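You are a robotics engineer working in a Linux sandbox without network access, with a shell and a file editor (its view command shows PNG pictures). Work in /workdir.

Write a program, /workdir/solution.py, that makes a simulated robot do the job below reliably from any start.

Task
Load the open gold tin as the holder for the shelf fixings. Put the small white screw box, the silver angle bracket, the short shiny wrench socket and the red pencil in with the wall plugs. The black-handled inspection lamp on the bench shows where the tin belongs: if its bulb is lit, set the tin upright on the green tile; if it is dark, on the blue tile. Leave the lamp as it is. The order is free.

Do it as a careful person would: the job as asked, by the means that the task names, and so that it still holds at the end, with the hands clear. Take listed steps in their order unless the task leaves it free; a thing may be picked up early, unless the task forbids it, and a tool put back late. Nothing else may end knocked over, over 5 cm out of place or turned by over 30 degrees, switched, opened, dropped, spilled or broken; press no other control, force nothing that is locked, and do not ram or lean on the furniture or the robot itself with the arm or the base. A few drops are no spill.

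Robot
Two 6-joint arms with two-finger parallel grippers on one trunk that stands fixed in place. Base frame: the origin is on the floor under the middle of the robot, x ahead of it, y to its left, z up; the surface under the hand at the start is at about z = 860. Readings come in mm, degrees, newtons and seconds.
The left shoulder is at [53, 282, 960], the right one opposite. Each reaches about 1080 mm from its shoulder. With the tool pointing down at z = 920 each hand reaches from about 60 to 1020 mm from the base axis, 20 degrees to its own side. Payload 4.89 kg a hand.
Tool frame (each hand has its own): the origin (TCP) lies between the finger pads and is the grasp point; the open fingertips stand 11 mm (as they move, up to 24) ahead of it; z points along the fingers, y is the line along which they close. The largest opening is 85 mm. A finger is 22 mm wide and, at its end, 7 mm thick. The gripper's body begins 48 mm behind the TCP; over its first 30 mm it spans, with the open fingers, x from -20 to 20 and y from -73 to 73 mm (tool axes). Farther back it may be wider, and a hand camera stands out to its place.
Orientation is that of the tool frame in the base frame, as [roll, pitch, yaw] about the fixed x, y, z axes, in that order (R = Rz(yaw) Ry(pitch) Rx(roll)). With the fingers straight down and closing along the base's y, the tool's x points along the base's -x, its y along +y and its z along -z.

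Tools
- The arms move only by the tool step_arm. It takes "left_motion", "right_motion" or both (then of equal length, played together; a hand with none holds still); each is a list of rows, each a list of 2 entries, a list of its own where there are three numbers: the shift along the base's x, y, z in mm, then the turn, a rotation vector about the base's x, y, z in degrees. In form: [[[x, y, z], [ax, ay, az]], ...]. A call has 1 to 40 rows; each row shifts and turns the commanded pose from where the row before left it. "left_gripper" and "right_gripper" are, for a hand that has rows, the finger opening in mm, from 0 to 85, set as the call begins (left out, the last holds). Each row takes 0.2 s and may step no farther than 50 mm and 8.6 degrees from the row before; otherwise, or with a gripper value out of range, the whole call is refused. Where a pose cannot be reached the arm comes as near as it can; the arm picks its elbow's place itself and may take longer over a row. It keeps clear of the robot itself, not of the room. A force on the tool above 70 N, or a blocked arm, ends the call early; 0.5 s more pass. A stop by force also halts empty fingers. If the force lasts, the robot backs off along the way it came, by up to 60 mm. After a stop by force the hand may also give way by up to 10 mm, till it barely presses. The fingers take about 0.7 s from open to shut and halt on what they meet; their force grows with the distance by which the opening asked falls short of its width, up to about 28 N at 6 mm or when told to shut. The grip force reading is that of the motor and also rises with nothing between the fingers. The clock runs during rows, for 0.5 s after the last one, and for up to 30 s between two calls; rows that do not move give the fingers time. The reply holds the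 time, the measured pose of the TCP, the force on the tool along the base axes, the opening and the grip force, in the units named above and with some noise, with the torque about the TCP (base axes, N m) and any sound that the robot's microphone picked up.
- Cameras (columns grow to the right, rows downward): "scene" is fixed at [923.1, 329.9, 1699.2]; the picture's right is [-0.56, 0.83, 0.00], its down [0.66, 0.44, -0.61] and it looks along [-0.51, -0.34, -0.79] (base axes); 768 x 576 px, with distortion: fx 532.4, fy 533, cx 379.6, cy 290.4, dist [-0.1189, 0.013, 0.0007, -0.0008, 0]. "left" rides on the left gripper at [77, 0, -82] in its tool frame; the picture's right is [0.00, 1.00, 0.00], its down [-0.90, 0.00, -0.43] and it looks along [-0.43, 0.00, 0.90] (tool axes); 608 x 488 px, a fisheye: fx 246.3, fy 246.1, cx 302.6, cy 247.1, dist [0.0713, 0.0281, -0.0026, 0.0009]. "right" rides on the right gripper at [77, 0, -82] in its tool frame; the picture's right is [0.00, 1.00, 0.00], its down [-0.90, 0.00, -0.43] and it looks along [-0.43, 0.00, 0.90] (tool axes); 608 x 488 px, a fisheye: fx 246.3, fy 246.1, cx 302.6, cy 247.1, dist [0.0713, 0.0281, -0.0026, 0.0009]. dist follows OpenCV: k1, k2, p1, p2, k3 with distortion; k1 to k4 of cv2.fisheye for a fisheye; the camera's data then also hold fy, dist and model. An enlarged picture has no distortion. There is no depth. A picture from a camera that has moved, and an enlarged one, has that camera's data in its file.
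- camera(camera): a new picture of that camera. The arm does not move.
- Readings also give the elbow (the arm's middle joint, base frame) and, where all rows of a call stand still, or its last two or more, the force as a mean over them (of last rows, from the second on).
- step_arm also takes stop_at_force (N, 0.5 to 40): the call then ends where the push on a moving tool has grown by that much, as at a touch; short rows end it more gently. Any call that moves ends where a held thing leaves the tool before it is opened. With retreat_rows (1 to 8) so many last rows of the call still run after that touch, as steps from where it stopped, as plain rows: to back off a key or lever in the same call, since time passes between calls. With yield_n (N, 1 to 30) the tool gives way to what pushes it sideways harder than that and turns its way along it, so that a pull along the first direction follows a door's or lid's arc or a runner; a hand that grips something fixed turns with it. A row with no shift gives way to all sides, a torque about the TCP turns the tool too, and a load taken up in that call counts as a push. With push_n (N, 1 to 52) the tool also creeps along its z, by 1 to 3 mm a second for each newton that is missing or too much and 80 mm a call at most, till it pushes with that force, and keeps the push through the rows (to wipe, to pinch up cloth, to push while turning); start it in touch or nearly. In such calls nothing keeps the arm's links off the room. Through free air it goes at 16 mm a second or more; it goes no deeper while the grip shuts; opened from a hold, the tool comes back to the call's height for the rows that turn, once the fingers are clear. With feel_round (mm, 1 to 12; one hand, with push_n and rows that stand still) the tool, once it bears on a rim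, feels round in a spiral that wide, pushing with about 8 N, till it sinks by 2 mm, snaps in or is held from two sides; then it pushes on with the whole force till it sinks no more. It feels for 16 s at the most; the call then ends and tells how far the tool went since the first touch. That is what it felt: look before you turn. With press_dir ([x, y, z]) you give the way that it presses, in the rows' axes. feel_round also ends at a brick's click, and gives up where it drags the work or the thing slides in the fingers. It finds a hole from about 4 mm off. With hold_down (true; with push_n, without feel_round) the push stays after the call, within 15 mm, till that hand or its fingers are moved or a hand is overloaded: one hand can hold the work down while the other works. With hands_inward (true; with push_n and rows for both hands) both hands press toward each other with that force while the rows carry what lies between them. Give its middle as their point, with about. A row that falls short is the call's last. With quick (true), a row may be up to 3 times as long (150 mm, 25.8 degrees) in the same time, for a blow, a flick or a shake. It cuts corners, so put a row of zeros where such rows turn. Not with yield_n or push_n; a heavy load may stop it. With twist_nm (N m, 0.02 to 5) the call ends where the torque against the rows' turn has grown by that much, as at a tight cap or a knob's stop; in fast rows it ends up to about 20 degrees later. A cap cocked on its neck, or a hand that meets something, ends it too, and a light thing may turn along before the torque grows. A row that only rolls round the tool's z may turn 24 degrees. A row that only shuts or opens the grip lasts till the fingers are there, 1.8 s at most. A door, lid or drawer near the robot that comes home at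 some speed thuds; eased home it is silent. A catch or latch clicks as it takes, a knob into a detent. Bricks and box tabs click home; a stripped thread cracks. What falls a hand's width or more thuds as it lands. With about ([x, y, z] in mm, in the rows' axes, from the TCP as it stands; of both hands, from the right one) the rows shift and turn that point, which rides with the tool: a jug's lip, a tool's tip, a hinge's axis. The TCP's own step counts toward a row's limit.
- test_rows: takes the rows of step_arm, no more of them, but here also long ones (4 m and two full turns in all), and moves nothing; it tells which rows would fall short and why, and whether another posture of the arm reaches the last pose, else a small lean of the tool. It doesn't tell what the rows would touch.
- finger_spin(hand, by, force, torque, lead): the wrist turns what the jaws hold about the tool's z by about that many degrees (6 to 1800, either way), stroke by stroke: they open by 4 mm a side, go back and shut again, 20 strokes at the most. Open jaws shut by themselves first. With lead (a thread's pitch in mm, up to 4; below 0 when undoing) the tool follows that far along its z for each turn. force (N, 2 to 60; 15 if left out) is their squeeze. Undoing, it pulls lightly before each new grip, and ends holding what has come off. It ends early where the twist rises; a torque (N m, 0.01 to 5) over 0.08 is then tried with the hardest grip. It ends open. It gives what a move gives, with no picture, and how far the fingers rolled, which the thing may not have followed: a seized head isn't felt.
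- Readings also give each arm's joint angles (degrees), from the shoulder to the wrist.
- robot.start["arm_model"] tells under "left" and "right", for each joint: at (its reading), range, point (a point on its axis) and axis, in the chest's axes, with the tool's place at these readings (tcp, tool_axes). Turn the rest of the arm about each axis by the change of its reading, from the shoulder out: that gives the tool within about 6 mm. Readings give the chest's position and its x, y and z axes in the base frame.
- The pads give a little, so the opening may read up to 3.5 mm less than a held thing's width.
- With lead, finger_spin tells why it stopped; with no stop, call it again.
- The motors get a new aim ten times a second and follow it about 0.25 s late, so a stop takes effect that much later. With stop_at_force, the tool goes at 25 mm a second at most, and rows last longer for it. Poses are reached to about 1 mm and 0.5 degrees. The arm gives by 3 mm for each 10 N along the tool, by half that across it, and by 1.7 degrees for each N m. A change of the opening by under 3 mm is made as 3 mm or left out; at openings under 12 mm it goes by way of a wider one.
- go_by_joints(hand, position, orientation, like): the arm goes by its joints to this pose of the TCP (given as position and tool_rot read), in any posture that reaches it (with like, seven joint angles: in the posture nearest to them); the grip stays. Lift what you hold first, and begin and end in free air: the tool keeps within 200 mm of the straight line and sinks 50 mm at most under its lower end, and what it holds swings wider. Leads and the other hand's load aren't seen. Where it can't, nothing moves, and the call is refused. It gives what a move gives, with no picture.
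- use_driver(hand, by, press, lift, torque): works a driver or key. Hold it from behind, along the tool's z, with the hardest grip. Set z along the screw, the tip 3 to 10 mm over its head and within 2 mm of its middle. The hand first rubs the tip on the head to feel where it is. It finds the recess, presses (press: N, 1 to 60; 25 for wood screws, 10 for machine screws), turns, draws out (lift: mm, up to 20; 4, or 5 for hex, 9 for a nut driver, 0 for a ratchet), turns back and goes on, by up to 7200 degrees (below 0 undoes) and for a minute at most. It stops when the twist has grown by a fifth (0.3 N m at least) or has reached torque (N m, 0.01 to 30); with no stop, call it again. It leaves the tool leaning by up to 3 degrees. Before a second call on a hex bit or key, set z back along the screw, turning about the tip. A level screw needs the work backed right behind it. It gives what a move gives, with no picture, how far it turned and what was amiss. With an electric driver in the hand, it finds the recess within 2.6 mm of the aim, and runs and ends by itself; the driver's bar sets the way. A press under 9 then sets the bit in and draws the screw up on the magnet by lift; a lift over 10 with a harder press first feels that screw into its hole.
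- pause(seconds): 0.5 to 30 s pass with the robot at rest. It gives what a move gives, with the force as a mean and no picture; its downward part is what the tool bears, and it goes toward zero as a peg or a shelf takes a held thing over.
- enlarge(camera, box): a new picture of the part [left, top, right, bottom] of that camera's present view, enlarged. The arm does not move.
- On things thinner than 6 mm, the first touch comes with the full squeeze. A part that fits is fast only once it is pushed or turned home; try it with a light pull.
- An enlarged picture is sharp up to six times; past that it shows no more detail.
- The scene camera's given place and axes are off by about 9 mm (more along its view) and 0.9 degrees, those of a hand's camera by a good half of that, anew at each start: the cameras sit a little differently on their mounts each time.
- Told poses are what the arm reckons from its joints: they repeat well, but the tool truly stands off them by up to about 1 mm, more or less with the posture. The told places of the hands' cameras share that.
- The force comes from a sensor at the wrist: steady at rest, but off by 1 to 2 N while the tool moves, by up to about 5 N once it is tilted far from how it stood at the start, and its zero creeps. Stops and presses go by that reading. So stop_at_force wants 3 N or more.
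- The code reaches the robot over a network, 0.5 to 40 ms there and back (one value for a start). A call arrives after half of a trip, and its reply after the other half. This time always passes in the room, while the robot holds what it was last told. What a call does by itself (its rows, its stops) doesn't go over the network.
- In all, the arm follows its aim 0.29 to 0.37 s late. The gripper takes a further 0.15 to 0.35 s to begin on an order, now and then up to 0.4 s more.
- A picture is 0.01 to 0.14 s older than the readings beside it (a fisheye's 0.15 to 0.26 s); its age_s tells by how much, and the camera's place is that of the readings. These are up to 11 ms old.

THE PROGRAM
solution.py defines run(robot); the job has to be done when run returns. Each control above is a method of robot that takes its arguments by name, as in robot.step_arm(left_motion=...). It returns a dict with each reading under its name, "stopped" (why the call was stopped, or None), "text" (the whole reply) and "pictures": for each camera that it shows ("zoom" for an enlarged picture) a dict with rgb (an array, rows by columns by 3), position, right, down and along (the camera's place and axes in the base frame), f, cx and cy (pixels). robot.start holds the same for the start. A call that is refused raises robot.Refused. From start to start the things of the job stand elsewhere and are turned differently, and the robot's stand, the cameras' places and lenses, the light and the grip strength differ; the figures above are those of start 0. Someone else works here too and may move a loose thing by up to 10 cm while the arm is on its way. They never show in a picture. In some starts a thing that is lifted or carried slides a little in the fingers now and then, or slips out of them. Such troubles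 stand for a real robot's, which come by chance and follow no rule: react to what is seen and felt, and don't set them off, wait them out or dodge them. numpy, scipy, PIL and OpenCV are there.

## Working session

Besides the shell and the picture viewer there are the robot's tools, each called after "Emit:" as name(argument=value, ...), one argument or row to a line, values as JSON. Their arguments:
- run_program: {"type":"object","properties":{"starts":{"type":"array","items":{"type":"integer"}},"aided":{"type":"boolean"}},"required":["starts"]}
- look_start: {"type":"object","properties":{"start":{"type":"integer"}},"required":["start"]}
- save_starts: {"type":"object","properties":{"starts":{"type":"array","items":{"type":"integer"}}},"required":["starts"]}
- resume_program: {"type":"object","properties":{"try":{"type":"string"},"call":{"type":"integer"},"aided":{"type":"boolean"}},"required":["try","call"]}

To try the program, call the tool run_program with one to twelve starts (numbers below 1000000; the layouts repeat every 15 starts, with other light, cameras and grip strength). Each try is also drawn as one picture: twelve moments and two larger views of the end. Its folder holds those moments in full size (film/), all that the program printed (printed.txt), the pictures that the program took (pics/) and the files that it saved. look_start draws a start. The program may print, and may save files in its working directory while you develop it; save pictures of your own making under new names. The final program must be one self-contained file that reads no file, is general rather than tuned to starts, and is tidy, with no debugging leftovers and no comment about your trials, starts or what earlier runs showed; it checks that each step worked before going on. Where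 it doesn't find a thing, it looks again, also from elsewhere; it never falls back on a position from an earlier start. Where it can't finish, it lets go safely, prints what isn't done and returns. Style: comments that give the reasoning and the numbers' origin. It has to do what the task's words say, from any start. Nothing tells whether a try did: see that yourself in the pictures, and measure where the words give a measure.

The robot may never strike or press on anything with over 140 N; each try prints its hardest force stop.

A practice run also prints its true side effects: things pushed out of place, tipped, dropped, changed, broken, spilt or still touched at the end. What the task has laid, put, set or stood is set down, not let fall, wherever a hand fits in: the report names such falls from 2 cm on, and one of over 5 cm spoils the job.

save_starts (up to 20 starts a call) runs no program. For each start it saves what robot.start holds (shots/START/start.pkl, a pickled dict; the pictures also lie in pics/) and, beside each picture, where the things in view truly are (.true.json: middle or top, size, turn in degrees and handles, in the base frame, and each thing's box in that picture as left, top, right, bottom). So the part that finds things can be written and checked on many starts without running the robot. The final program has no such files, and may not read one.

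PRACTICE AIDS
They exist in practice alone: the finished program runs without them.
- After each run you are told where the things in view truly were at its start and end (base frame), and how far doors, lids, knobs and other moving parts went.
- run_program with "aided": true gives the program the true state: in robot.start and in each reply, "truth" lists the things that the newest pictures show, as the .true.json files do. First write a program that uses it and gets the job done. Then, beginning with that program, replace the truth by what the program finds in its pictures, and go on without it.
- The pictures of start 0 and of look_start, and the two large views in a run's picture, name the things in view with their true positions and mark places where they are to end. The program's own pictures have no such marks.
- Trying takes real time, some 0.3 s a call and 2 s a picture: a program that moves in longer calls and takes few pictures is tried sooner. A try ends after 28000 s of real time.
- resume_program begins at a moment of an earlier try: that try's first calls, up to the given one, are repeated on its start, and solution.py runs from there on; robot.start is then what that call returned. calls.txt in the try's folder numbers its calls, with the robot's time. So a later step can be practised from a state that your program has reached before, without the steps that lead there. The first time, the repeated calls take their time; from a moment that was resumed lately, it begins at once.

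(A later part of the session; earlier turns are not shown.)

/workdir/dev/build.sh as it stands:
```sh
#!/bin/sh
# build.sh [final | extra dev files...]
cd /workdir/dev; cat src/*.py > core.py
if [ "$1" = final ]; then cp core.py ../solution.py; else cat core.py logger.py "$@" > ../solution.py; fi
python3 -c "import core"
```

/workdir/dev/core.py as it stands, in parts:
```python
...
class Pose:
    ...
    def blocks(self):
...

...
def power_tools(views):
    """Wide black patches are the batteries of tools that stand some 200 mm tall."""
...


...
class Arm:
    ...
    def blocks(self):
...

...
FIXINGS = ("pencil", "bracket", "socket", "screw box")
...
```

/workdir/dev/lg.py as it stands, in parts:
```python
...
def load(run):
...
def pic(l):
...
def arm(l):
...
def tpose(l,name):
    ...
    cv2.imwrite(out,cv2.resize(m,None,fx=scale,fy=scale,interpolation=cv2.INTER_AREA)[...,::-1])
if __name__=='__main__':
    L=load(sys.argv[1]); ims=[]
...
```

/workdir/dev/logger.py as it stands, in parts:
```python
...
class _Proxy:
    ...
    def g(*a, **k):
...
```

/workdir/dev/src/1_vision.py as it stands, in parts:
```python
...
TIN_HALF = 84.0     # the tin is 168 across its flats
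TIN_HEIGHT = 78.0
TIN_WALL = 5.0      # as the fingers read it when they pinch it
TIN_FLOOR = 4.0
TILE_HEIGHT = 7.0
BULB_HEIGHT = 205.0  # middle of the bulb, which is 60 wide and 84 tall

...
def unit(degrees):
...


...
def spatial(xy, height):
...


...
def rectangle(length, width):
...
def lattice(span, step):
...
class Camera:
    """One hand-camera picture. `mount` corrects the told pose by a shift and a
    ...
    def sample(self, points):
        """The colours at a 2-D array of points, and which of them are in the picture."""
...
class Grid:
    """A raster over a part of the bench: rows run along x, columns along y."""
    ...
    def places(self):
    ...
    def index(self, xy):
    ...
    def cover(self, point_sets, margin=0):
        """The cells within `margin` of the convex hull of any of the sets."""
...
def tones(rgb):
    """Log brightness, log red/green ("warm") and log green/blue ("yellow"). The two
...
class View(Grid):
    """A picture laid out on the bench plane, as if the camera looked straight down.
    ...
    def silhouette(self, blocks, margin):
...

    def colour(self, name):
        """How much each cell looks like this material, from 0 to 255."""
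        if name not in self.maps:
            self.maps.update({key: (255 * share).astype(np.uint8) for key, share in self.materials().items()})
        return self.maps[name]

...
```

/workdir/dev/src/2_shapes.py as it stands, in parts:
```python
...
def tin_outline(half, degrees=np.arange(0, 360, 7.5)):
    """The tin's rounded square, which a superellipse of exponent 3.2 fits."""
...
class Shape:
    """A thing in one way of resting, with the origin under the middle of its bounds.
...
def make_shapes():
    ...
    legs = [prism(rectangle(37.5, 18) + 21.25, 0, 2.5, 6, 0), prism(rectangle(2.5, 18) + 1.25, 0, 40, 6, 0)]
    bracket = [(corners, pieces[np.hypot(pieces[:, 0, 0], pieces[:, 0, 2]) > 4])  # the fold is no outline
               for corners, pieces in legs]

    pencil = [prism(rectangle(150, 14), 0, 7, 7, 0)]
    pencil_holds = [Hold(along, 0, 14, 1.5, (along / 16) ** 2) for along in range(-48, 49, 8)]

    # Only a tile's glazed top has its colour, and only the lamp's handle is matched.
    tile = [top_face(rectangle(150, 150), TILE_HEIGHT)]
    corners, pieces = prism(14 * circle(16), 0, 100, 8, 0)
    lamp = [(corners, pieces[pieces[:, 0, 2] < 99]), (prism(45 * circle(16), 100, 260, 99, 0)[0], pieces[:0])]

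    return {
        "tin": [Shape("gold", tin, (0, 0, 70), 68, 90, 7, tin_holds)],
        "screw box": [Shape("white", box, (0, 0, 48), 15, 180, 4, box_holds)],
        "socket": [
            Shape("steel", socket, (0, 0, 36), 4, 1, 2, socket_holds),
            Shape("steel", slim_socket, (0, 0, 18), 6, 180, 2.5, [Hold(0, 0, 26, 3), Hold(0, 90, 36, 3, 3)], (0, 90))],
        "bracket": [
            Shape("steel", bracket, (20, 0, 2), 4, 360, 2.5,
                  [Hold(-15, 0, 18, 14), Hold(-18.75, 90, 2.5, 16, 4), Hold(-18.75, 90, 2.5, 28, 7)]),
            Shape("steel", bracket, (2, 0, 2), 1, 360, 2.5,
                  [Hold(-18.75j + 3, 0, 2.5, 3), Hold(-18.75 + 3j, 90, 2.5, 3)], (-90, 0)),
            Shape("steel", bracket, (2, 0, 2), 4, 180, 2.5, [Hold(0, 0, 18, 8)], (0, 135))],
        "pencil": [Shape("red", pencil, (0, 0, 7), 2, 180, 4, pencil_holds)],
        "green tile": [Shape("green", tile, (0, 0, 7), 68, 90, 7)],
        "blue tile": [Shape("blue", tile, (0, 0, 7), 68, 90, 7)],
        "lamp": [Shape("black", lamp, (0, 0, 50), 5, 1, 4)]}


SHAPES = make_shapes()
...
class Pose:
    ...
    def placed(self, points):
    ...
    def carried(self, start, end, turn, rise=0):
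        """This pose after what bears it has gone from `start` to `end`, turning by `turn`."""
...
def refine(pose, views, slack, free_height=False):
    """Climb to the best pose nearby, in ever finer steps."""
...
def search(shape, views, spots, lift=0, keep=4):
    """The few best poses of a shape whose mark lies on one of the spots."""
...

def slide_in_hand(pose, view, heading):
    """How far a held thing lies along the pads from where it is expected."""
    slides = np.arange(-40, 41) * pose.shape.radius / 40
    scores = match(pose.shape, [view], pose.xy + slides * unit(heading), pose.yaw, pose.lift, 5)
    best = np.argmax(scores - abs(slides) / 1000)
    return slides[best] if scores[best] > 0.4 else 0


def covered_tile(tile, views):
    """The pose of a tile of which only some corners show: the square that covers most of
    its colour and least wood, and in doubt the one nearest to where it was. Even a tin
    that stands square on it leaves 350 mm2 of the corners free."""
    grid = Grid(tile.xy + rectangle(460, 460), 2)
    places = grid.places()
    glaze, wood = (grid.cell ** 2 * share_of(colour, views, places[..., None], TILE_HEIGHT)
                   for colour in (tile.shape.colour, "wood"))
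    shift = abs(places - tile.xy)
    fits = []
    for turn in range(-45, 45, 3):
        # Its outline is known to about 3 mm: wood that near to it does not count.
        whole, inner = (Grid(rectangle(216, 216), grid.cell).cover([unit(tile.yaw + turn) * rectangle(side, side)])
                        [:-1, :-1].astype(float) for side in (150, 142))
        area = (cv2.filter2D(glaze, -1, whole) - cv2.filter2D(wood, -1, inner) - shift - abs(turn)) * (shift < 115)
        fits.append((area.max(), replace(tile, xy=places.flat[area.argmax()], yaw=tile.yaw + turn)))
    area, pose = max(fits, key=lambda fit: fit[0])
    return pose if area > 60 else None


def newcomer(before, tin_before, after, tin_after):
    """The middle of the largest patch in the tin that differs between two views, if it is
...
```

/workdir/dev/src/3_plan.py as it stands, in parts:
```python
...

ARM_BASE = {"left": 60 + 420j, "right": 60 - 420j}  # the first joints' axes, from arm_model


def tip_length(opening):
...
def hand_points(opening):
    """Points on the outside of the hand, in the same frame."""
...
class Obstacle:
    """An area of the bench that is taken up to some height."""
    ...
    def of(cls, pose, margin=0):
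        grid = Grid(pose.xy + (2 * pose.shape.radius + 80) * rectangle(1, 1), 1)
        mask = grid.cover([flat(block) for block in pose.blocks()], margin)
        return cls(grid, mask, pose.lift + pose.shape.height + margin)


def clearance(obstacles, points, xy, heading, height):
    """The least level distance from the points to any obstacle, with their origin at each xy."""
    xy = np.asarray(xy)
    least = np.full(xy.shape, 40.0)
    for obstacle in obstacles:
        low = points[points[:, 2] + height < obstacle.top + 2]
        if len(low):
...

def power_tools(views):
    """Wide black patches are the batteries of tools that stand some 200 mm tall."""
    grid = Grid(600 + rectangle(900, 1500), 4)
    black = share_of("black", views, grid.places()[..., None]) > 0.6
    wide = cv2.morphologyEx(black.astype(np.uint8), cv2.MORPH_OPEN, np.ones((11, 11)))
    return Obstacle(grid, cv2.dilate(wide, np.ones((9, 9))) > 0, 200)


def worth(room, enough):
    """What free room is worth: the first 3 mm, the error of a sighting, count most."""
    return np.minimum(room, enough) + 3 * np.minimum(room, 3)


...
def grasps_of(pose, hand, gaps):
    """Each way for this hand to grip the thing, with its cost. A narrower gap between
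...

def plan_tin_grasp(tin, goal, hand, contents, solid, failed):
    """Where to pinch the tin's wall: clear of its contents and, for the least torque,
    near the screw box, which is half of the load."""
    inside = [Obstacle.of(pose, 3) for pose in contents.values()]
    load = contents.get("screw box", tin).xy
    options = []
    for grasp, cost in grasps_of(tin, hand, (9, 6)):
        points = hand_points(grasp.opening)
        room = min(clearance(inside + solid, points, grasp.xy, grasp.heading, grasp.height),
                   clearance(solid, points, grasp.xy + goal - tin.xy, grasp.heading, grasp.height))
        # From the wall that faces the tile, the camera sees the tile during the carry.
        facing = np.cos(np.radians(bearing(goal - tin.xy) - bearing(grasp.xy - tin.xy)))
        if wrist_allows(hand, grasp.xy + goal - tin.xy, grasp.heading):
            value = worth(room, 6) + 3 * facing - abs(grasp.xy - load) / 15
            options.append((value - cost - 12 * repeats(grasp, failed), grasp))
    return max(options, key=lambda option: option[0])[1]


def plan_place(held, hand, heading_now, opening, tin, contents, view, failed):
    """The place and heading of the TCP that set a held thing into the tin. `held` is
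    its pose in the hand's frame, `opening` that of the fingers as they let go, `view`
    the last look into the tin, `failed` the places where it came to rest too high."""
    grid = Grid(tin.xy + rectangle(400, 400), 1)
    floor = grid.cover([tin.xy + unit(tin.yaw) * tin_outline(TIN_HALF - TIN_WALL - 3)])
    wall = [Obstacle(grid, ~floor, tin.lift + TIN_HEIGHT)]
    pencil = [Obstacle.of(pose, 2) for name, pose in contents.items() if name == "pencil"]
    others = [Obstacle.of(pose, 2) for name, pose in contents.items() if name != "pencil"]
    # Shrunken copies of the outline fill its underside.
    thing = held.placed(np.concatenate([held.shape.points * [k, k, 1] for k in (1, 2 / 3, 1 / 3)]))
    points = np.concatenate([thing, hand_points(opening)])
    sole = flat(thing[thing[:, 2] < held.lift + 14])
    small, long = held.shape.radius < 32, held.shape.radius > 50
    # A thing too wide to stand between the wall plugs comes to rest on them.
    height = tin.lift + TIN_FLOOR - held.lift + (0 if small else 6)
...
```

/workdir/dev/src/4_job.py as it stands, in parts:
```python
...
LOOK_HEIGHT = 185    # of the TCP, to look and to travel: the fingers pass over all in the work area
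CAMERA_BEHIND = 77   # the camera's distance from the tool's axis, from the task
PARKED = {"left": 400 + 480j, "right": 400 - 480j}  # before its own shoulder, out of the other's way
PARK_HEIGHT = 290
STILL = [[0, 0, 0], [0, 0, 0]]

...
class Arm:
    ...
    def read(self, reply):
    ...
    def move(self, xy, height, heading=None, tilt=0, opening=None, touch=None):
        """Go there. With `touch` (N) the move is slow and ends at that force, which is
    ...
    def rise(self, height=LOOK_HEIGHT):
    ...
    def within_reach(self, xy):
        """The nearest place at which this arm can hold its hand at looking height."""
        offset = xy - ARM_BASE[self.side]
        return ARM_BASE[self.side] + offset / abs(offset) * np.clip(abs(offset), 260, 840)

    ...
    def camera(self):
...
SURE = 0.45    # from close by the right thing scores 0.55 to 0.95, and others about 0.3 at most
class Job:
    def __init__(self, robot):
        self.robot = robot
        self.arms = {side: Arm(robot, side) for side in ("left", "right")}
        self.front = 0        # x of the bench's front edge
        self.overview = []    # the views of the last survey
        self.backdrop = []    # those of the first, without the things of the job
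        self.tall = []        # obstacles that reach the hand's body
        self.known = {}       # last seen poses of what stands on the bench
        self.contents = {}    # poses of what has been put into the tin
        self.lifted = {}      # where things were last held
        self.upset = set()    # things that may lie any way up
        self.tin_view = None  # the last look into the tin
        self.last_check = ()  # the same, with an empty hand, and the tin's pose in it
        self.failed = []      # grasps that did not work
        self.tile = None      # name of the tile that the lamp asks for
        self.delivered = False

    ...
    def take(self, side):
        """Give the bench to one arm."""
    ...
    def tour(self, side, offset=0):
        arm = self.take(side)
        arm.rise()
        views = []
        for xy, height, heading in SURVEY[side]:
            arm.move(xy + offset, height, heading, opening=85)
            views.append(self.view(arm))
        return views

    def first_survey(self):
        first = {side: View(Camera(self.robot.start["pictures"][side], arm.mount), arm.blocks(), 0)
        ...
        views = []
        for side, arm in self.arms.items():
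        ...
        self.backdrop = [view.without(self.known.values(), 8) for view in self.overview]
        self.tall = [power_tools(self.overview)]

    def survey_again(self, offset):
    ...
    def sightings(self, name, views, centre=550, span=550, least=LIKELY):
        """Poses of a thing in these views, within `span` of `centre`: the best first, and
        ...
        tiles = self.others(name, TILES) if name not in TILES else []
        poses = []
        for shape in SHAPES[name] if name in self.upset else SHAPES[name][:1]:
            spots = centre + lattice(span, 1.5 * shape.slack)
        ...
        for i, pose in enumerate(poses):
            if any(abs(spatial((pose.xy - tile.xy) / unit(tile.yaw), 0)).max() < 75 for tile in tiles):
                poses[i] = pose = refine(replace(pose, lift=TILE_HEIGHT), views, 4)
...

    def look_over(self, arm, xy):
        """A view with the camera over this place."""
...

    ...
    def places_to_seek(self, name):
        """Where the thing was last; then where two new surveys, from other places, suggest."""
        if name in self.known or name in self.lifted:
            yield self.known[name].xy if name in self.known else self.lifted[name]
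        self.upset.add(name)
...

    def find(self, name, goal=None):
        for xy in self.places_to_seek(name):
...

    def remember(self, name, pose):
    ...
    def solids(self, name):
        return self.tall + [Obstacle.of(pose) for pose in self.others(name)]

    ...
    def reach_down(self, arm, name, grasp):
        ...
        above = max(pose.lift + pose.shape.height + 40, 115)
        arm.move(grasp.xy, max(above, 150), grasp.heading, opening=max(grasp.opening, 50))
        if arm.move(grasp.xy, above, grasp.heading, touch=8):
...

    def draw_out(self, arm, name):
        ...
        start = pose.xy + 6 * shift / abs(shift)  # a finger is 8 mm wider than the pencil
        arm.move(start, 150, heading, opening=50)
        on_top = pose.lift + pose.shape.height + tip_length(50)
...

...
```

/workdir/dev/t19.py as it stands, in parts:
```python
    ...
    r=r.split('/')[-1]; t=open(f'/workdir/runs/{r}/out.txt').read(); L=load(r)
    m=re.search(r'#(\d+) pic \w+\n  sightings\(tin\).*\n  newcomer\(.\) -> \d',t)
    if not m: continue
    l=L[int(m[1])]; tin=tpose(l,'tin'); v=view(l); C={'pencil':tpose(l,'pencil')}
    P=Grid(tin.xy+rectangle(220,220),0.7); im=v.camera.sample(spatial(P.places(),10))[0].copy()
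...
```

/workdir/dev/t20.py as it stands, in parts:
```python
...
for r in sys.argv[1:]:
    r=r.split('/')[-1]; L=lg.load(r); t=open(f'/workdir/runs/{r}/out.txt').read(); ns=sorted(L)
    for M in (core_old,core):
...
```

View /workdir/runs/011_start305/film.png

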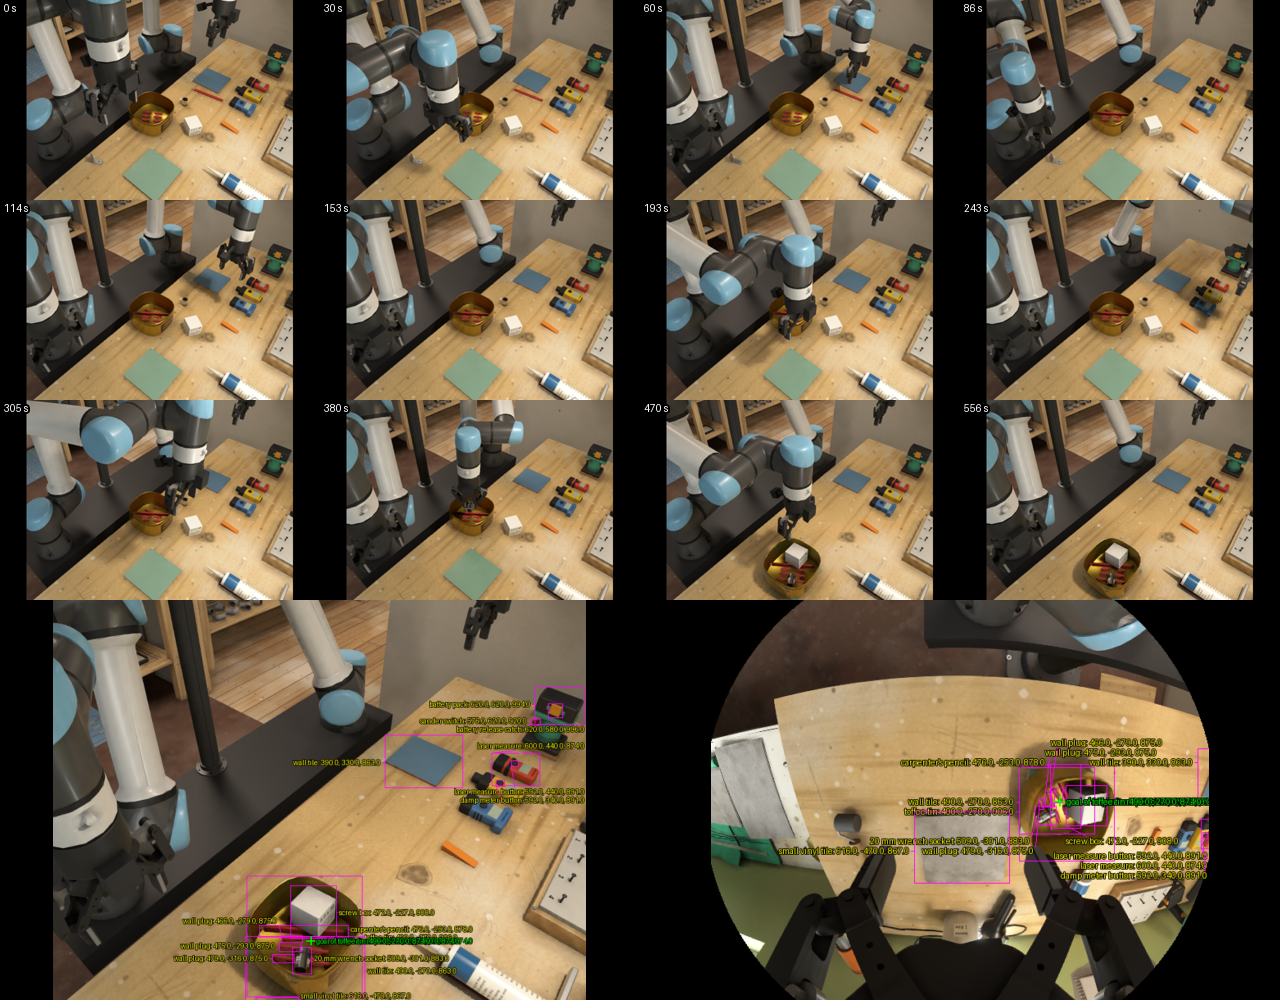

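```bash
cd /workdir/runs; grep -h bench_front 011*/out.txt | tr '\n' ' '; for s in 307 312; do echo; echo == $s; sed -n '/plan_grasp(<pencil/,/plan_place/p' 011_start$s/out.txt | grep -v " pic " | cut -c1-170; done
```

```text
  bench_front([. . .]) -> . 0s   bench_front([. . .]) -> . 0s   bench_front([. . .]) -> . 0s   bench_front([. . .]) -> . 0s   bench_front([. . .]) -> . 0s   bench_front([. . .]) -> . 0s   bench_front([. . .]) -> . 0s   bench_front([. . .]) -> . 0s 
== 307
  plan_grasp(<pencil 755,171 y103 l0 s0.98 E0.7/1/t0>) -> G(747,210 h-77 z26 o24) 0s
    #31 60s l 747.1,209.5 z150.4 h-77 F[0.0, 0.1, -0.1] w50.3 g0   
    #32 62s l 746.9,210.4 z115.5 h-77 F[0.2, -0.2, 0.2] w50.3 g0   
  refine in reach_down <pencil 754,174 y103 l0 s0.94 E1.7/1/t0> shift 2.4
    #34 63s l 746.9,210.4 z115.5 h-77 F[0.2, -0.2, 0.3] w24.5 g0   
    #35 68s l 747.4,210.7 z30.0 h-77 F[-0.8, 0.3, 0.2] w24.5 g0 TOUCH  
    #36 69s l 747.2,210.3 z30.5 h-77 F[-0.7, 0.1, 0.9] w24.0 g0   
    #37 70s l 747.3,210.3 z30.7 h-77 F[-0.1, 0.3, 0.8] w0.0 g21   
    #38 72s l 747.3,210.3 z30.7 h-77 F[0.2, 0.0, -0.1] w24.0 g0   
pencil: the fingers did not close on it.
    #39 74s l 747.2,210.6 z184.4 h-77 F[-0.3, -0.1, -0.7] w24.0 g0   
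    #40 77s l 832.1,171.2 z185.4 h0 F[-0.3, 0.3, -0.2] w85.2 g0   
  sightings(pencil) -> [<pencil 756,172 y102 l0 s0.91 E0.6/0/t0>] 0s
  sightings(pencil) -> [<pencil 756,172 y103 l0 s0.98 E0.6/1/t0>] 0s
  plan_draw(<pencil 756,172 y103 l0 s0.98 E0.6/1/t0>) -> -43,13 0s
    #43 79s l 750.6,173.1 z150.2 h13 F[0.3, -0.1, -0.2] w50.3 g0   
    #44 84s l 750.6,172.8 z27.8 h13 F[-0.2, -0.1, 0.6] w50.3 g0 TOUCH  
    #45 88s l 708.7,185.8 z27.5 h13 F[3.0, -1.5, 7.6] w50.8 g2   pencil[726, 179, 864] y102 t1
    #46 90s l 707.5,186.0 z180.7 h13 F[-0.4, 0.0, -1.1] w49.6 g0   
    #47 91s l 833.5,171.7 z185.6 h-0 F[-0.1, 0.3, -0.3] w85.2 g0   
  sightings(pencil) -> [<pencil 724,179 y102 l0 s0.95 E0.7/0/t0>] 0s
  sightings(pencil) -> [<pencil 725,179 y102 l0 s0.98 E0.3/0/t0>] 0s
  plan_grasp(<pencil 725,179 y102 l0 s0.98 E0.3/0/t0>) -> G(724,187 h-78 z26 o24) 0s
    #50 95s l 723.7,187.3 z150.4 h-78 F[0.1, 0.1, -0.2] w50.3 g0   
    #51 97s l 723.4,186.6 z115.2 h-78 F[-0.3, 0.0, -0.1] w50.3 g0   
  refine in reach_down <pencil 724,180 y102 l0 s0.97 E0.8/0/t0> shift 1.1
    #53 99s l 723.4,186.6 z115.3 h-78 F[-0.1, 0.0, -0.3] w24.5 g0   
    #54 103s l 723.4,186.8 z25.7 h-78 F[-0.3, -0.1, -0.3] w24.5 g0   
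    #55 105s l 723.3,187.0 z24.7 h-78 F[0.2, 0.2, 0.2] w13.9 g27   
    #56 106s l 723.1,186.3 z130.5 h-78 F[0.3, -0.1, -0.5] w13.9 g27   pencil[2, -8, -22] y102 t1
  plan_place(<pencil 8,-0 y-180 l-25 s0.98 E738.8/78/t1>) -> [324,111 303.1] 0s

== 312
  plan_grasp(<pencil 695,188 y77 l0 s0.98 E1.3/0/t0>) -> G(695,188 h77 z26 o38) 0s
    #31 60s l 694.9,187.5 z150.6 h78 F[0.0, 0.2, -0.1] w50.5 g0   
    #32 62s l 695.6,186.7 z115.2 h78 F[-0.4, 0.0, 0.2] w50.5 g0   
  refine in reach_down <pencil 694,187 y77 l0 s0.97 E0.6/-0/t0> shift 1.2
    #34 64s l 694.7,187.7 z115.3 h78 F[-0.3, 0.4, 0.5] w38.3 g0   
    #35 68s l 695.9,186.9 z30.1 h77 F[0.2, 0.8, 0.4] w38.3 g0 TOUCH  pencil[728, 249, 864] y-103 t2
    #36 69s l 695.4,187.0 z30.0 h77 F[-0.2, 0.3, 0.5] w38.3 g0   
    #37 71s l 696.2,186.8 z30.6 h77 F[0.3, 0.0, 1.1] w0.0 g22   pencil[27, 63, -27] y-103 t6
    #38 72s l 695.8,186.6 z29.8 h77 F[0.1, 0.1, 0.7] w38.0 g0   pencil[727, 249, 863] y-102 t1
pencil: the fingers did not close on it.
    #39 74s l 696.1,186.9 z185.7 h77 F[-0.1, 0.3, -0.9] w38.0 g0   
    #40 77s l 771.6,188.1 z184.2 h0 F[0.5, 0.0, 0.2] w85.1 g0   
  sightings(pencil) -> [<pencil 727,249 y78 l0 s0.96 E0.3/-0/t0>] 0s
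    #42 79s l 804.5,249.4 z184.5 h0 F[-0.2, -0.1, -0.2] w85.1 g0   
  sightings(pencil) -> [<pencil 727,250 y77 l0 s0.98 E1.4/-1/t0>] 0s
  sightings(pencil) -> [<pencil 728,250 y78 l0 s0.98 E1.7/0/t0>] 0s
  plan_grasp(<pencil 728,250 y78 l0 s0.98 E1.7/0/t0>) -> G(728,250 h78 z26 o24) 0s
    #45 82s l 727.4,249.8 z150.9 h78 F[0.5, -0.4, 0.7] w50.5 g0   
    #46 85s l 728.1,250.7 z114.9 h78 F[0.2, -0.4, 0.2] w50.5 g0   
  refine in reach_down <pencil 727,250 y77 l0 s0.97 E1.0/-1/t0> shift 1.6
    #48 86s l 728.1,250.7 z114.9 h78 F[0.2, -0.2, 0.4] w24.4 g0   
    #49 91s l 728.8,250.5 z26.0 h78 F[0.2, 0.2, -0.2] w24.4 g0   
    #50 92s l 728.8,250.5 z26.0 h78 F[0.4, -0.2, -0.1] w13.9 g29   
    #51 94s l 728.6,250.4 z129.9 h78 F[-0.1, 0.6, -0.3] w13.9 g29   pencil[-1, -1, -23] y-102 t0
  plan_place(<pencil 0,0 y0 l-26 s0.98 E769.4/-78/t0>) -> [487,-79 44.0] 0s
```

```bash
cd /workdir; python3 - <<'E'
import json,glob,collections
top=collections.defaultdict(set)
for f in glob.glob('shots/*/pics/*.true.json'):
    d=json.load(open(f)); L=d if isinstance(d,list) else d.get('things',d)
    for t in L:
        if t.get('size') and 'centre' in t:
            h=t['centre'][2]+t['size'][2]/2-860
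            if h>60 and 'tin' not in t['name']: top[t['name'],round(h),tuple(t['size'])].add(tuple(int(v) for v in t['centre'][:2]))
for k,v in top.items(): print(k,sorted(v)[:8])
E
cd dev; python3 - <<'E'
from lg import *
import os
for r in sorted(os.listdir('../runs')):
    if r<'006': continue
    L=load(r); l=L[max(L)]; l0=L[sorted(L)[8]]
    print(int(r[9:])%15,l['front'],[int(v) for v in l0['T']['lamp']['centre'][:2]],end='; ')
L=load('011_start305'); ns=sorted(L); mounts={c:[L[n]['mount'] for n in ns if L[n]['cam']==c][-1] for c in('left','right')}
V=[View(Camera(pic(L[n]),mounts[L[n]['cam']]),arm(L[n]).blocks(),230) for n in ns[:8]]
o=power_tools(V); P=o.grid.places(); acc=0; w=0
for v in V:
    c=v.index(P); k=(v.seen[c]/(1+abs(P-v.foot)/100)**4)[...,None]; acc=acc+k*v.rgb[c]; w=w+k
im=(acc/(w+1e-12)).astype(np.uint8); im[abs(o.distance)<5]=(255,0,255)
cv2.imwrite('m0.png',cv2.resize(im,None,fx=3,fy=3)[...,::-1])
E
```

```text
('inspection lamp', 258, (86.0, 82.0, 258.0)) [(770, -240), (820, -290), (820, -240), (870, -240), (870, -190)]
0 296 [870, -240]; 3 298 [870, -240]; 4 298 [870, -190]; 7 248 [820, -190]; 9 248 [820, -240]; 7 248 [820, -190]; 1 298 [870, -240]; 13 298 [870, -240]; 6 298 [870, -190]; 10 248 [820, -240]; 11 248 [820, -190]; 12 246 [820, -240]; 14 246 [820, -290]; 2 198 [770, -240]; 5 248 [820, -290]; 8 296 [870, -240]; 2 198 [770, -240]; 4 296 [870, -190]; 5 248 [820, -290]; 7 246 [820, -190]; 8 296 [870, -240]; 10 246 [820, -240]; 11 248 [820, -190]; 12 248 [820, -240]; 
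```

View /workdir/dev/m0.png

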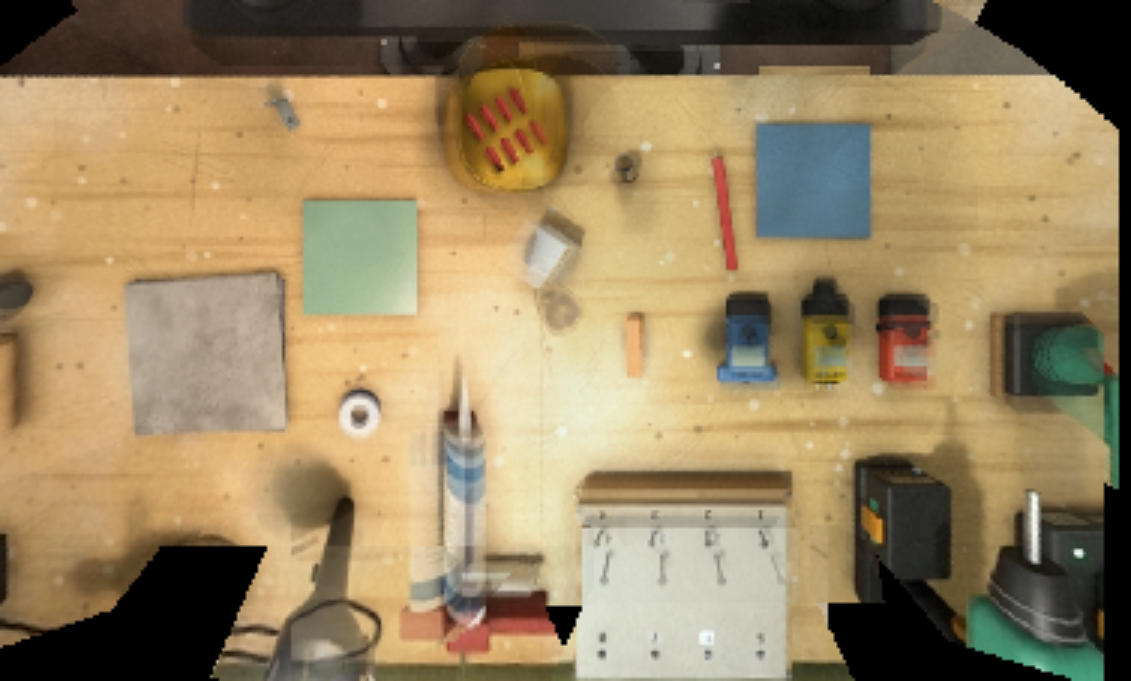

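```bash
cd /workdir/dev; cat > t21.py <<'E'
from lg import *
for r in sys.argv[1:]:
    L=load(r); ns=sorted(L); mounts={c:[L[n]['mount'] for n in ns if L[n]['cam']==c][-1] for c in('left','right')}; front=L[ns[-1]]['front']
    V=[View(Camera(pic(L[n]),mounts[L[n]['cam']]),arm(L[n]).blocks(),front) for n in ns[:8]]
    o=power_tools(V); P=o.grid.places(); m=o.distance<0
    n,lab,st,mid=cv2.connectedComponentsWithStats(m.astype(np.uint8))
    print(r,front,[(int(P[lab==k].real.min()),int(P[lab==k].real.max()),int(P[lab==k].imag.min()),int(P[lab==k].imag.max())) for k in range(1,n)])
    if r=='011_start305':
        for v in V:
            c=v.index(np.array([840+470j])); print(v.seen[c],v.rgb[c],[float(t[c][0].round(2)) for t in tones(v.rgb)],v.colour('black')[c])
E
python3 t21.py 011_start305 011_start304 011_start310 011_start302 011_start308; grep -n " r [78][0-9][0-9]\.[0-9],-[1-4]" ../runs/011_start305/out.txt | cut -c1-120; python3 lg.py 011_start305 3 0.8 62 80 82
```

```text
011_start305 248 []
[ True] [[42 45 41]] [3.880000114440918, -0.03999999910593033, 0.07999999821186066] [0]
[False] [[46 46 40]] [3.890000104904175, 0.009999999776482582, 0.11999999731779099] [255]
[False] [[51 48 44]] [3.9800000190734863, 0.05000000074505806, 0.07999999821186066] [0]
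[False] [[0 0 0]] [1.8300000429153442, -0.029999999329447746, 0.029999999329447746] [255]
[False] [[171 151 123]] [5.010000228881836, 0.11999999731779099, 0.20000000298023224] [0]
[False] [[31 23 18]] [3.369999885559082, 0.23000000417232513, 0.2199999988079071] [255]
[False] [[1 0 0]] [1.840000033378601, 0.15000000596046448, 0.0] [255]
[False] [[48 42 37]] [3.869999885559082, 0.11999999731779099, 0.11999999731779099] [255]
011_start304 296 []
011_start310 246 []
011_start302 198 []
011_start308 296 []
249:    #166 281s r 707.7,-138.3 z185.1 h-0 F[-0.4, 0.1, 0.3] w85.1 g0   
274:    #187 321s r 848.4,-299.5 z184.6 h0 F[0.3, 0.0, 0.0] w85.1 g0   lamp[888, -367, 897] y-99 t84
277:    #189 324s r 705.9,-108.1 z184.6 h-0 F[0.4, 0.2, 0.4] w85.1 g0   
280:    #191 326s r 825.4,-339.0 z185.5 h0 F[0.0, 0.2, 0.3] w85.1 g0   
285:    #194 329s r 715.0,-267.7 z185.2 h0 F[0.8, 0.1, 0.5] w85.1 g0   
288:    #196 331s r 705.8,-146.9 z184.7 h0 F[-0.2, 0.2, 0.7] w85.1 g0   
293:    #199 332s r 707.4,-135.5 z185.0 h0 F[0.2, -0.2, 0.4] w85.1 g0   
459:    #320 549s r 707.3,-142.8 z184.1 h0 F[0.3, 0.3, -0.1] w85.1 g0   
464:    #323 552s r 856.6,-345.8 z185.1 h0 F[0.2, 0.2, 0.4] w85.1 g0   
```

View /workdir/dev/m0.png

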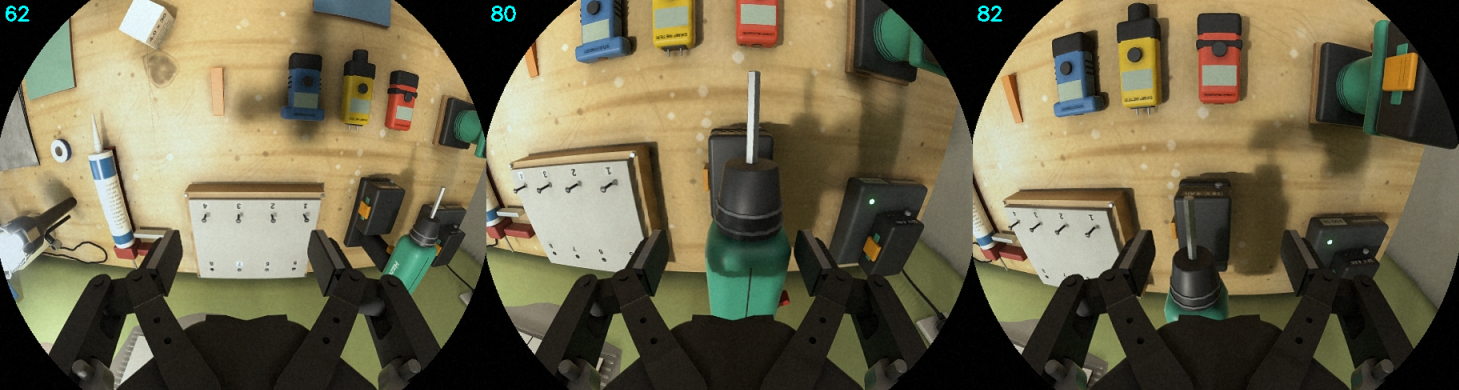

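```bash
cd /workdir/dev; python3 - <<'E'
p='src/3_plan.py'; s=open(p).read()
s=s.replace(s[s.index("def power_tools"):s.index("def worth")],"")
s=s.replace('''def plan_tin_grasp(''','''def plan_retreat(grasp, front, obstacles):
    """A free, straight shift that takes a held thing from near the bench's edge to where a
    fall would not lose it: a dropped part tumbles for up to 100 mm."""
    thing = grasp.pose.carried(grasp.xy, 0, -grasp.heading, -grasp.height)
    points = np.concatenate([thing.placed(thing.shape.points), hand_points(grasp.width)])
    shifts = unit(np.arange(-70, 71, 10))[:, None] * np.arange(0, 161, 5)
    room = clearance(obstacles, points, grasp.xy + shifts, grasp.heading, grasp.height + SKIM)
    free = np.minimum.accumulate(room, axis=1) >= min(room[0, 0] - 1, 12)
    value = np.minimum((grasp.pose.xy + shifts).real - front, 130) - abs(shifts) / 5
    return shifts[free][value[free].argmax()]


def plan_tin_grasp(''')
s=s.replace('''from arm_model
''','''from arm_model
SKIM = 18  # a low carry: over a tile, even if the thing slides down a little
''',1)
open(p,'w').write(s)

p='src/1_vision.py'; s=open(p).read()
s=s.replace('''    def colour(self, name):''','''    def without_borders(self, tiles):
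        """This view, with the dark sides of these tiles counted as unseen."""
        view = copy.copy(self)
        for tile in tiles:
            outer, inner = (self.silhouette([tile.placed(spatial(side * rectangle(1, 1), TILE_HEIGHT / 2))], 0)
                            for side in (TILE_SIDE + 12, TILE_SIDE - 12))
            view.seen = view.seen & (inner | ~outer)
        return view

    def colour(self, name):''')
s=s.replace("TILE_HEIGHT = 7.0\n","TILE_SIDE = 150.0\nTILE_HEIGHT = 7.0\n")
open(p,'w').write(s)

p='src/2_shapes.py'; s=open(p).read()
s=s.replace("rectangle(150, 150), TILE","rectangle(TILE_SIDE, TILE_SIDE), TILE").replace("for side in (150, 142))","for side in (TILE_SIDE, TILE_SIDE - 8))")
open(p,'w').write(s)

p='src/4_job.py'; s=open(p).read()
s=s.replace('''PARK_HEIGHT = 290
''','''HIGH = 290           # of the TCP: the fingers pass over the lamp, which is 258 tall
WORK_DEPTH = 430     # from the bench's front edge; the lamp and the tall tools stand behind that
''').replace("PARK_HEIGHT","HIGH")
s=s.replace("        self.tall = []        # obstacles that reach the hand's body\n","").replace("        self.tall = [power_tools(self.overview)]\n","")
s=s.replace("return self.tall + [Obstacle","return [Obstacle")
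s=s.replace('''        poses = []
        for shape in SHAPES[name] if''','''        if SHAPES[name][0].colour == "steel":
            views = [view.without_borders(tiles) for view in views]
        poses = []
        for shape in SHAPES[name] if''')
s=s.replace(".max() < 75 for tile in tiles",".max() < TILE_SIDE / 2 for tile in tiles")
s=s.replace('''        arm.rise()
        arm.move(arm.within_reach(xy + CAMERA_BEHIND), LOOK_HEIGHT, 0, opening=85)
        return self.view(arm)
''','''        self.hover(arm, arm.within_reach(xy + CAMERA_BEHIND), LOOK_HEIGHT, 0, 85)
        return self.view(arm)
''')
s=s.replace('''    def look_over(self, arm, xy):''','''    def hover(self, arm, xy, height, heading, opening):
        """Bring an empty hand over a place. Behind the work area it keeps high."""
        leaves, enters = (place.real > self.front + WORK_DEPTH for place in (arm.xy, xy))
        arm.rise(HIGH if leaves or enters else LOOK_HEIGHT)
        if leaves or enters:
            arm.move(xy, HIGH, heading, opening=opening)
        if not enters:
            arm.move(xy, height, heading, opening=opening)

    def look_over(self, arm, xy):''')
s=s.replace("np.clip(abs(offset), 260, 840)","np.clip(abs(offset), 260, 790)").replace("can hold its hand at looking height.","can hold its hand high.")
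s=s.replace("arm.move(grasp.xy, max(above, 150), grasp.heading, opening=max(grasp.opening, 50))","self.hover(arm, grasp.xy, max(above, 150), grasp.heading, max(grasp.opening, 50))")
s=s.replace("arm.move(start, 150, heading, opening=50)","self.hover(arm, start, 150, heading, 50)")
s=s.replace('''        arm = self.take(side)
        arm.rise()
        views = []''','''        arm = self.take(side)
        arm.rise(HIGH)
        views = []''')
old=s[s.index("        if name in self.known or name in self.lifted:\n"):s.index("    def find(self")]
s=s.replace(old,'''        last = self.known[name].xy if name in self.known else self.lifted.get(name)
        if last is not None:
            yield last
        self.upset.add(name)
        area = () if last is None else (last, 350)  # it may have rolled, and been moved as well
        for offset in (30 - 40j, -50 + 60j):
            self.survey_again(offset)
            for pose in self.sightings("tin", self.overview, least=SURE)[:1]:
                self.remember("tin", pose)
            for pose in self.sightings(name, self.overview, *area, least=0.3)[:3]:
                yield pose.xy

''')
open(p,'w').write(s)
E
./build.sh
cat > t22.py <<'E'
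from lg import *
import re,os
def cases():
    for r in sorted(os.listdir('../runs')):
        if r<'007' or not os.path.exists(f'../runs/{r}/log.pkl'): continue
        t=open(f'/workdir/runs/{r}/out.txt').read(); L=None
        ms=list(re.finditer(r'#(\d+) pic \w+\n  sightings\(tin\).*\n  newcomer\(.\) -> (\S+)',t))
        prev=int(re.search(r'belongs.*?#(\d+) pic \w+\n  sightings\(tin\)',t,re.S)[1])
        for m in ms:
            L=L or load(r); name=re.findall(r'plan_grasp\(<([a-z ]+?)[ (][-\d]',t[:m.start()])[-1]
            if m[2]!='None' and L[int(m[1])]['T']: yield r,name,L[prev],L[int(m[1])]
            prev=int(m[1])
if __name__=='__main__':
    out=[]
    for r,name,a,b in cases():
        va,vb=view(a),view(b); ta,tb=(refine(tpose(l,'tin'),[v],4) for l,v in((a,va),(b,vb)))
        out.append((r,name,a,b,(ta.xy,ta.yaw),(tb.xy,tb.yaw)))
    pickle.dump(out,open('intin.pkl','wb')); print(len(out))
    ims=[]
    for r,name,a,b,ta,tb in out:
        if name in('socket','bracket') and (b['T'][name]['tilt']>25 or len(ims)<4) or name=='pencil' and b['T'][name]['tilt']>25:
            P=Grid(tb[0]+rectangle(180,180),0.75); im=view(b).camera.sample(spatial(P.places(),15))[0][:240,:240].copy()
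            cv2.putText(im,r[9:]+name[:3]+' t%d'%b['T'][name]['tilt'],(3,12),0,0.45,(255,255,255),1); ims.append(im)
    ims=ims[:18]
    while len(ims)%6: ims.append(ims[0]*0)
    cv2.imwrite('m0.png',np.vstack([np.hstack(ims[i:i+6]) for i in range(0,len(ims),6)])[...,::-1])
E
python3 t22.py
```

```text
94
```

View /workdir/dev/m0.png

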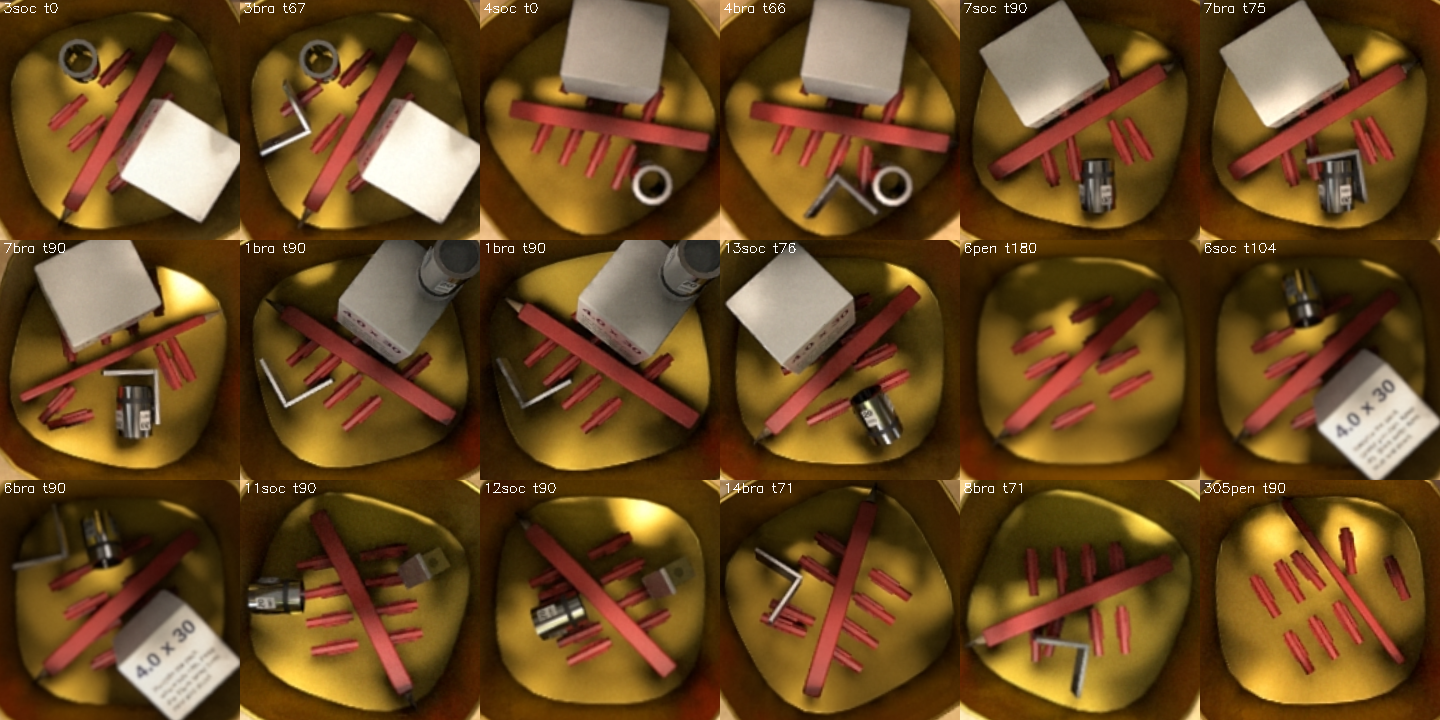

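```bash
cd /workdir/dev; python3 - <<'E'
p='src/2_shapes.py'; s=open(p).read()
s=s.replace('''        "pencil": [Shape("red", pencil, (0, 0, 7), 2, 180, 4, pencil_holds)],
''','''        "pencil": [
            Shape("red", pencil, (0, 0, 7), 2, 180, 4, pencil_holds),
            Shape("red", pencil, (0, 7, 3.5), 1, 180, 3, [replace(hold, width=7) for hold in pencil_holds], (90, 0))],
''')
s=s.replace('''def slide_in_hand(''','''def pose_in_tin(name, view, xy, lift):
    """The best pose of a thing that has fallen into the tin near xy, any way up."""
    poses = [pose for shape in SHAPES[name]
             for pose in search(shape, [view], xy + lattice(0.6 * shape.radius + 25, shape.slack), lift)]
    return max(poses, key=lambda pose: pose.score, default=None)


def slide_in_hand(''')
open(p,'w').write(s)
p='src/3_plan.py'; s=open(p).read()
s=s.replace('''        return cls(grid, mask, pose.lift + pose.shape.height + margin)
''','''        return cls(grid, mask, pose.lift + pose.shape.height + margin)

    @classmethod
    def wall(cls, tin):
        """All but the inside of the tin, less 3 mm for the error of its outline."""
        grid = Grid(tin.xy + rectangle(400, 400), 1)
        inside = grid.cover([tin.xy + unit(tin.yaw) * tin_outline(TIN_HALF - TIN_WALL - 3)])
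        return cls(grid, ~inside, tin.lift + TIN_HEIGHT)
''')
s=s.replace('''    grid = Grid(tin.xy + rectangle(400, 400), 1)
    floor = grid.cover([tin.xy + unit(tin.yaw) * tin_outline(TIN_HALF - TIN_WALL - 3)])
    wall = [Obstacle(grid, ~floor, tin.lift + TIN_HEIGHT)]
''','''    wall = [Obstacle.wall(tin)]
''')
open(p,'w').write(s)
E
./build.sh; cat > t23.py <<'E'
from lg import *
import collections
res=collections.defaultdict(list)
for r,name,a,b,ta,tb in pickle.load(open('intin.pkl','rb')):
    if r<'010' and name in('pencil','screw box'): continue
    T=lambda t:Pose(SHAPES['tin'][0],*t); v=view(b); new=newcomer(view(a),T(ta),v,T(tb))
    if new is None: continue
    p=pose_in_tin(name,v,new,12); t=b['T'][name]
    res[name].append('%s:%s'%(r[9:],'None' if not p else 'e%.0f s%.2f %d/t%d'%(abs(p.xy-complex(*t['centre'][:2])),p.score,SHAPES[name].index(p.shape),t['tilt'])))
for k,v in res.items(): print(k,' | '.join(v))
rng=np.random.default_rng(0); tin=Pose(SHAPES['tin'][0],450+0j,0); wall=[Obstacle.wall(tin)]
for name in FIXINGS:
  for sh in SHAPES[name]:
    ok=[]
    while len(ok)<60:
        p=Pose(sh,450+complex(*rng.uniform(-70,70,2)),rng.uniform(0,360),12)
        if clearance(wall,sh.points,p.xy,p.yaw,0)<-2: continue
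        ok.append(max(clearance(wall,hand_points(g.opening),g.xy,g.heading,g.height) for g,c in grasps_of(p,'left',(5,3))))
    print(name,sh.tipped,np.mean(np.array(ok)>=-1).round(2),np.mean(np.array(ok)>=-6).round(2))
E
python3 t23.py
```

```text
socket 3:e3 s0.74 0/t0 | 4:e0 s0.82 0/t0 | 7:e2 s0.75 0/t0 | 9:e3 s0.72 0/t0 | 7:e1 s0.68 1/t90 | 13:e0 s0.43 1/t76 | 6:e5 s0.42 1/t104 | 10:e2 s0.79 0/t0 | 11:e0 s0.44 1/t90 | 12:e2 s0.61 1/t90 | 14:e2 s0.66 0/t0 | 2:e2 s0.74 0/t0 | 5:e3 s0.62 0/t0 | 8:e1 s0.81 0/t0 | 302:e4 s0.88 0/t0 | 304:e4 s0.62 0/t19 | 305:e0 s0.57 1/t90 | 307:e4 s0.44 0/t20 | 308:e39 s0.38 1/t22 | 310:e7 s0.28 1/t22 | 311:e5 s0.36 0/t20 | 312:e2 s0.37 0/t20
bracket 3:e4 s0.69 1/t67 | 4:e1 s0.78 1/t66 | 7:e0 s0.61 0/t0 | 9:e1 s0.66 0/t0 | 7:e1 s0.68 1/t75 | 7:e2 s0.68 1/t90 | 1:e1 s0.86 1/t90 | 1:e76 s0.44 2/t90 | 13:e7 s0.44 2/t11 | 6:e0 s0.71 1/t90 | 10:e3 s0.60 0/t0 | 11:e25 s0.37 0/t14 | 12:e9 s0.38 0/t13 | 14:e3 s0.84 1/t71 | 2:e1 s0.73 0/t0 | 5:e8 s0.66 0/t25 | 8:e1 s0.74 1/t71 | 302:e2 s0.71 0/t0 | 304:e6 s0.48 0/t11 | 307:e26 s0.38 1/t13 | 308:e1 s0.78 1/t71 | 310:e3 s0.64 0/t0 | 311:e9 s0.35 0/t13 | 312:e29 s0.41 1/t13
pencil 10:e1 s0.87 0/t0 | 11:e1 s0.77 0/t0 | 12:e1 s0.86 0/t0 | 14:e1 s0.79 0/t0 | 2:e1 s0.77 0/t0 | 5:e1 s0.88 0/t0 | 8:e1 s0.81 0/t0 | 302:e1 s0.78 0/t0 | 304:e1 s0.84 0/t0 | 305:e2 s0.82 1/t90 | 307:e1 s0.81 0/t0 | 308:e1 s0.83 0/t0 | 310:e1 s0.87 0/t0 | 311:e1 s0.76 0/t0 | 312:e1 s0.85 0/t0
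screw box 10:e11 s0.59 0/t0 | 11:e5 s0.63 0/t34 | 12:e7 s0.66 0/t33 | 14:e0 s0.76 0/t0 | 2:e1 s0.97 0/t1 | 5:e10 s0.59 0/t0 | 5:e11 s0.51 0/t0 | 8:e1 s0.96 0/t1 | 8:e1 s0.88 0/t1 | 302:e1 s0.83 0/t6 | 304:e5 s0.64 0/t14 | 305:e4 s0.73 0/t10 | 305:e80 s0.21 0/t10 | 307:e1 s0.66 0/t12 | 308:e0 s0.93 0/t0 | 310:e5 s0.72 0/t10 | 311:e4 s0.60 0/t14 | 312:e2 s0.90 0/t0
pencil (0, 0) 1.0 1.0
pencil (90, 0) 1.0 1.0
bracket (0, 0) 0.77 0.83
bracket (-90, 0) 0.6 0.68
bracket (0, 135) 0.42 0.53
socket (0, 0) 0.88 0.97
socket (0, 90) 0.35 0.55
screw box (0, 0) 0.98 1.0
```

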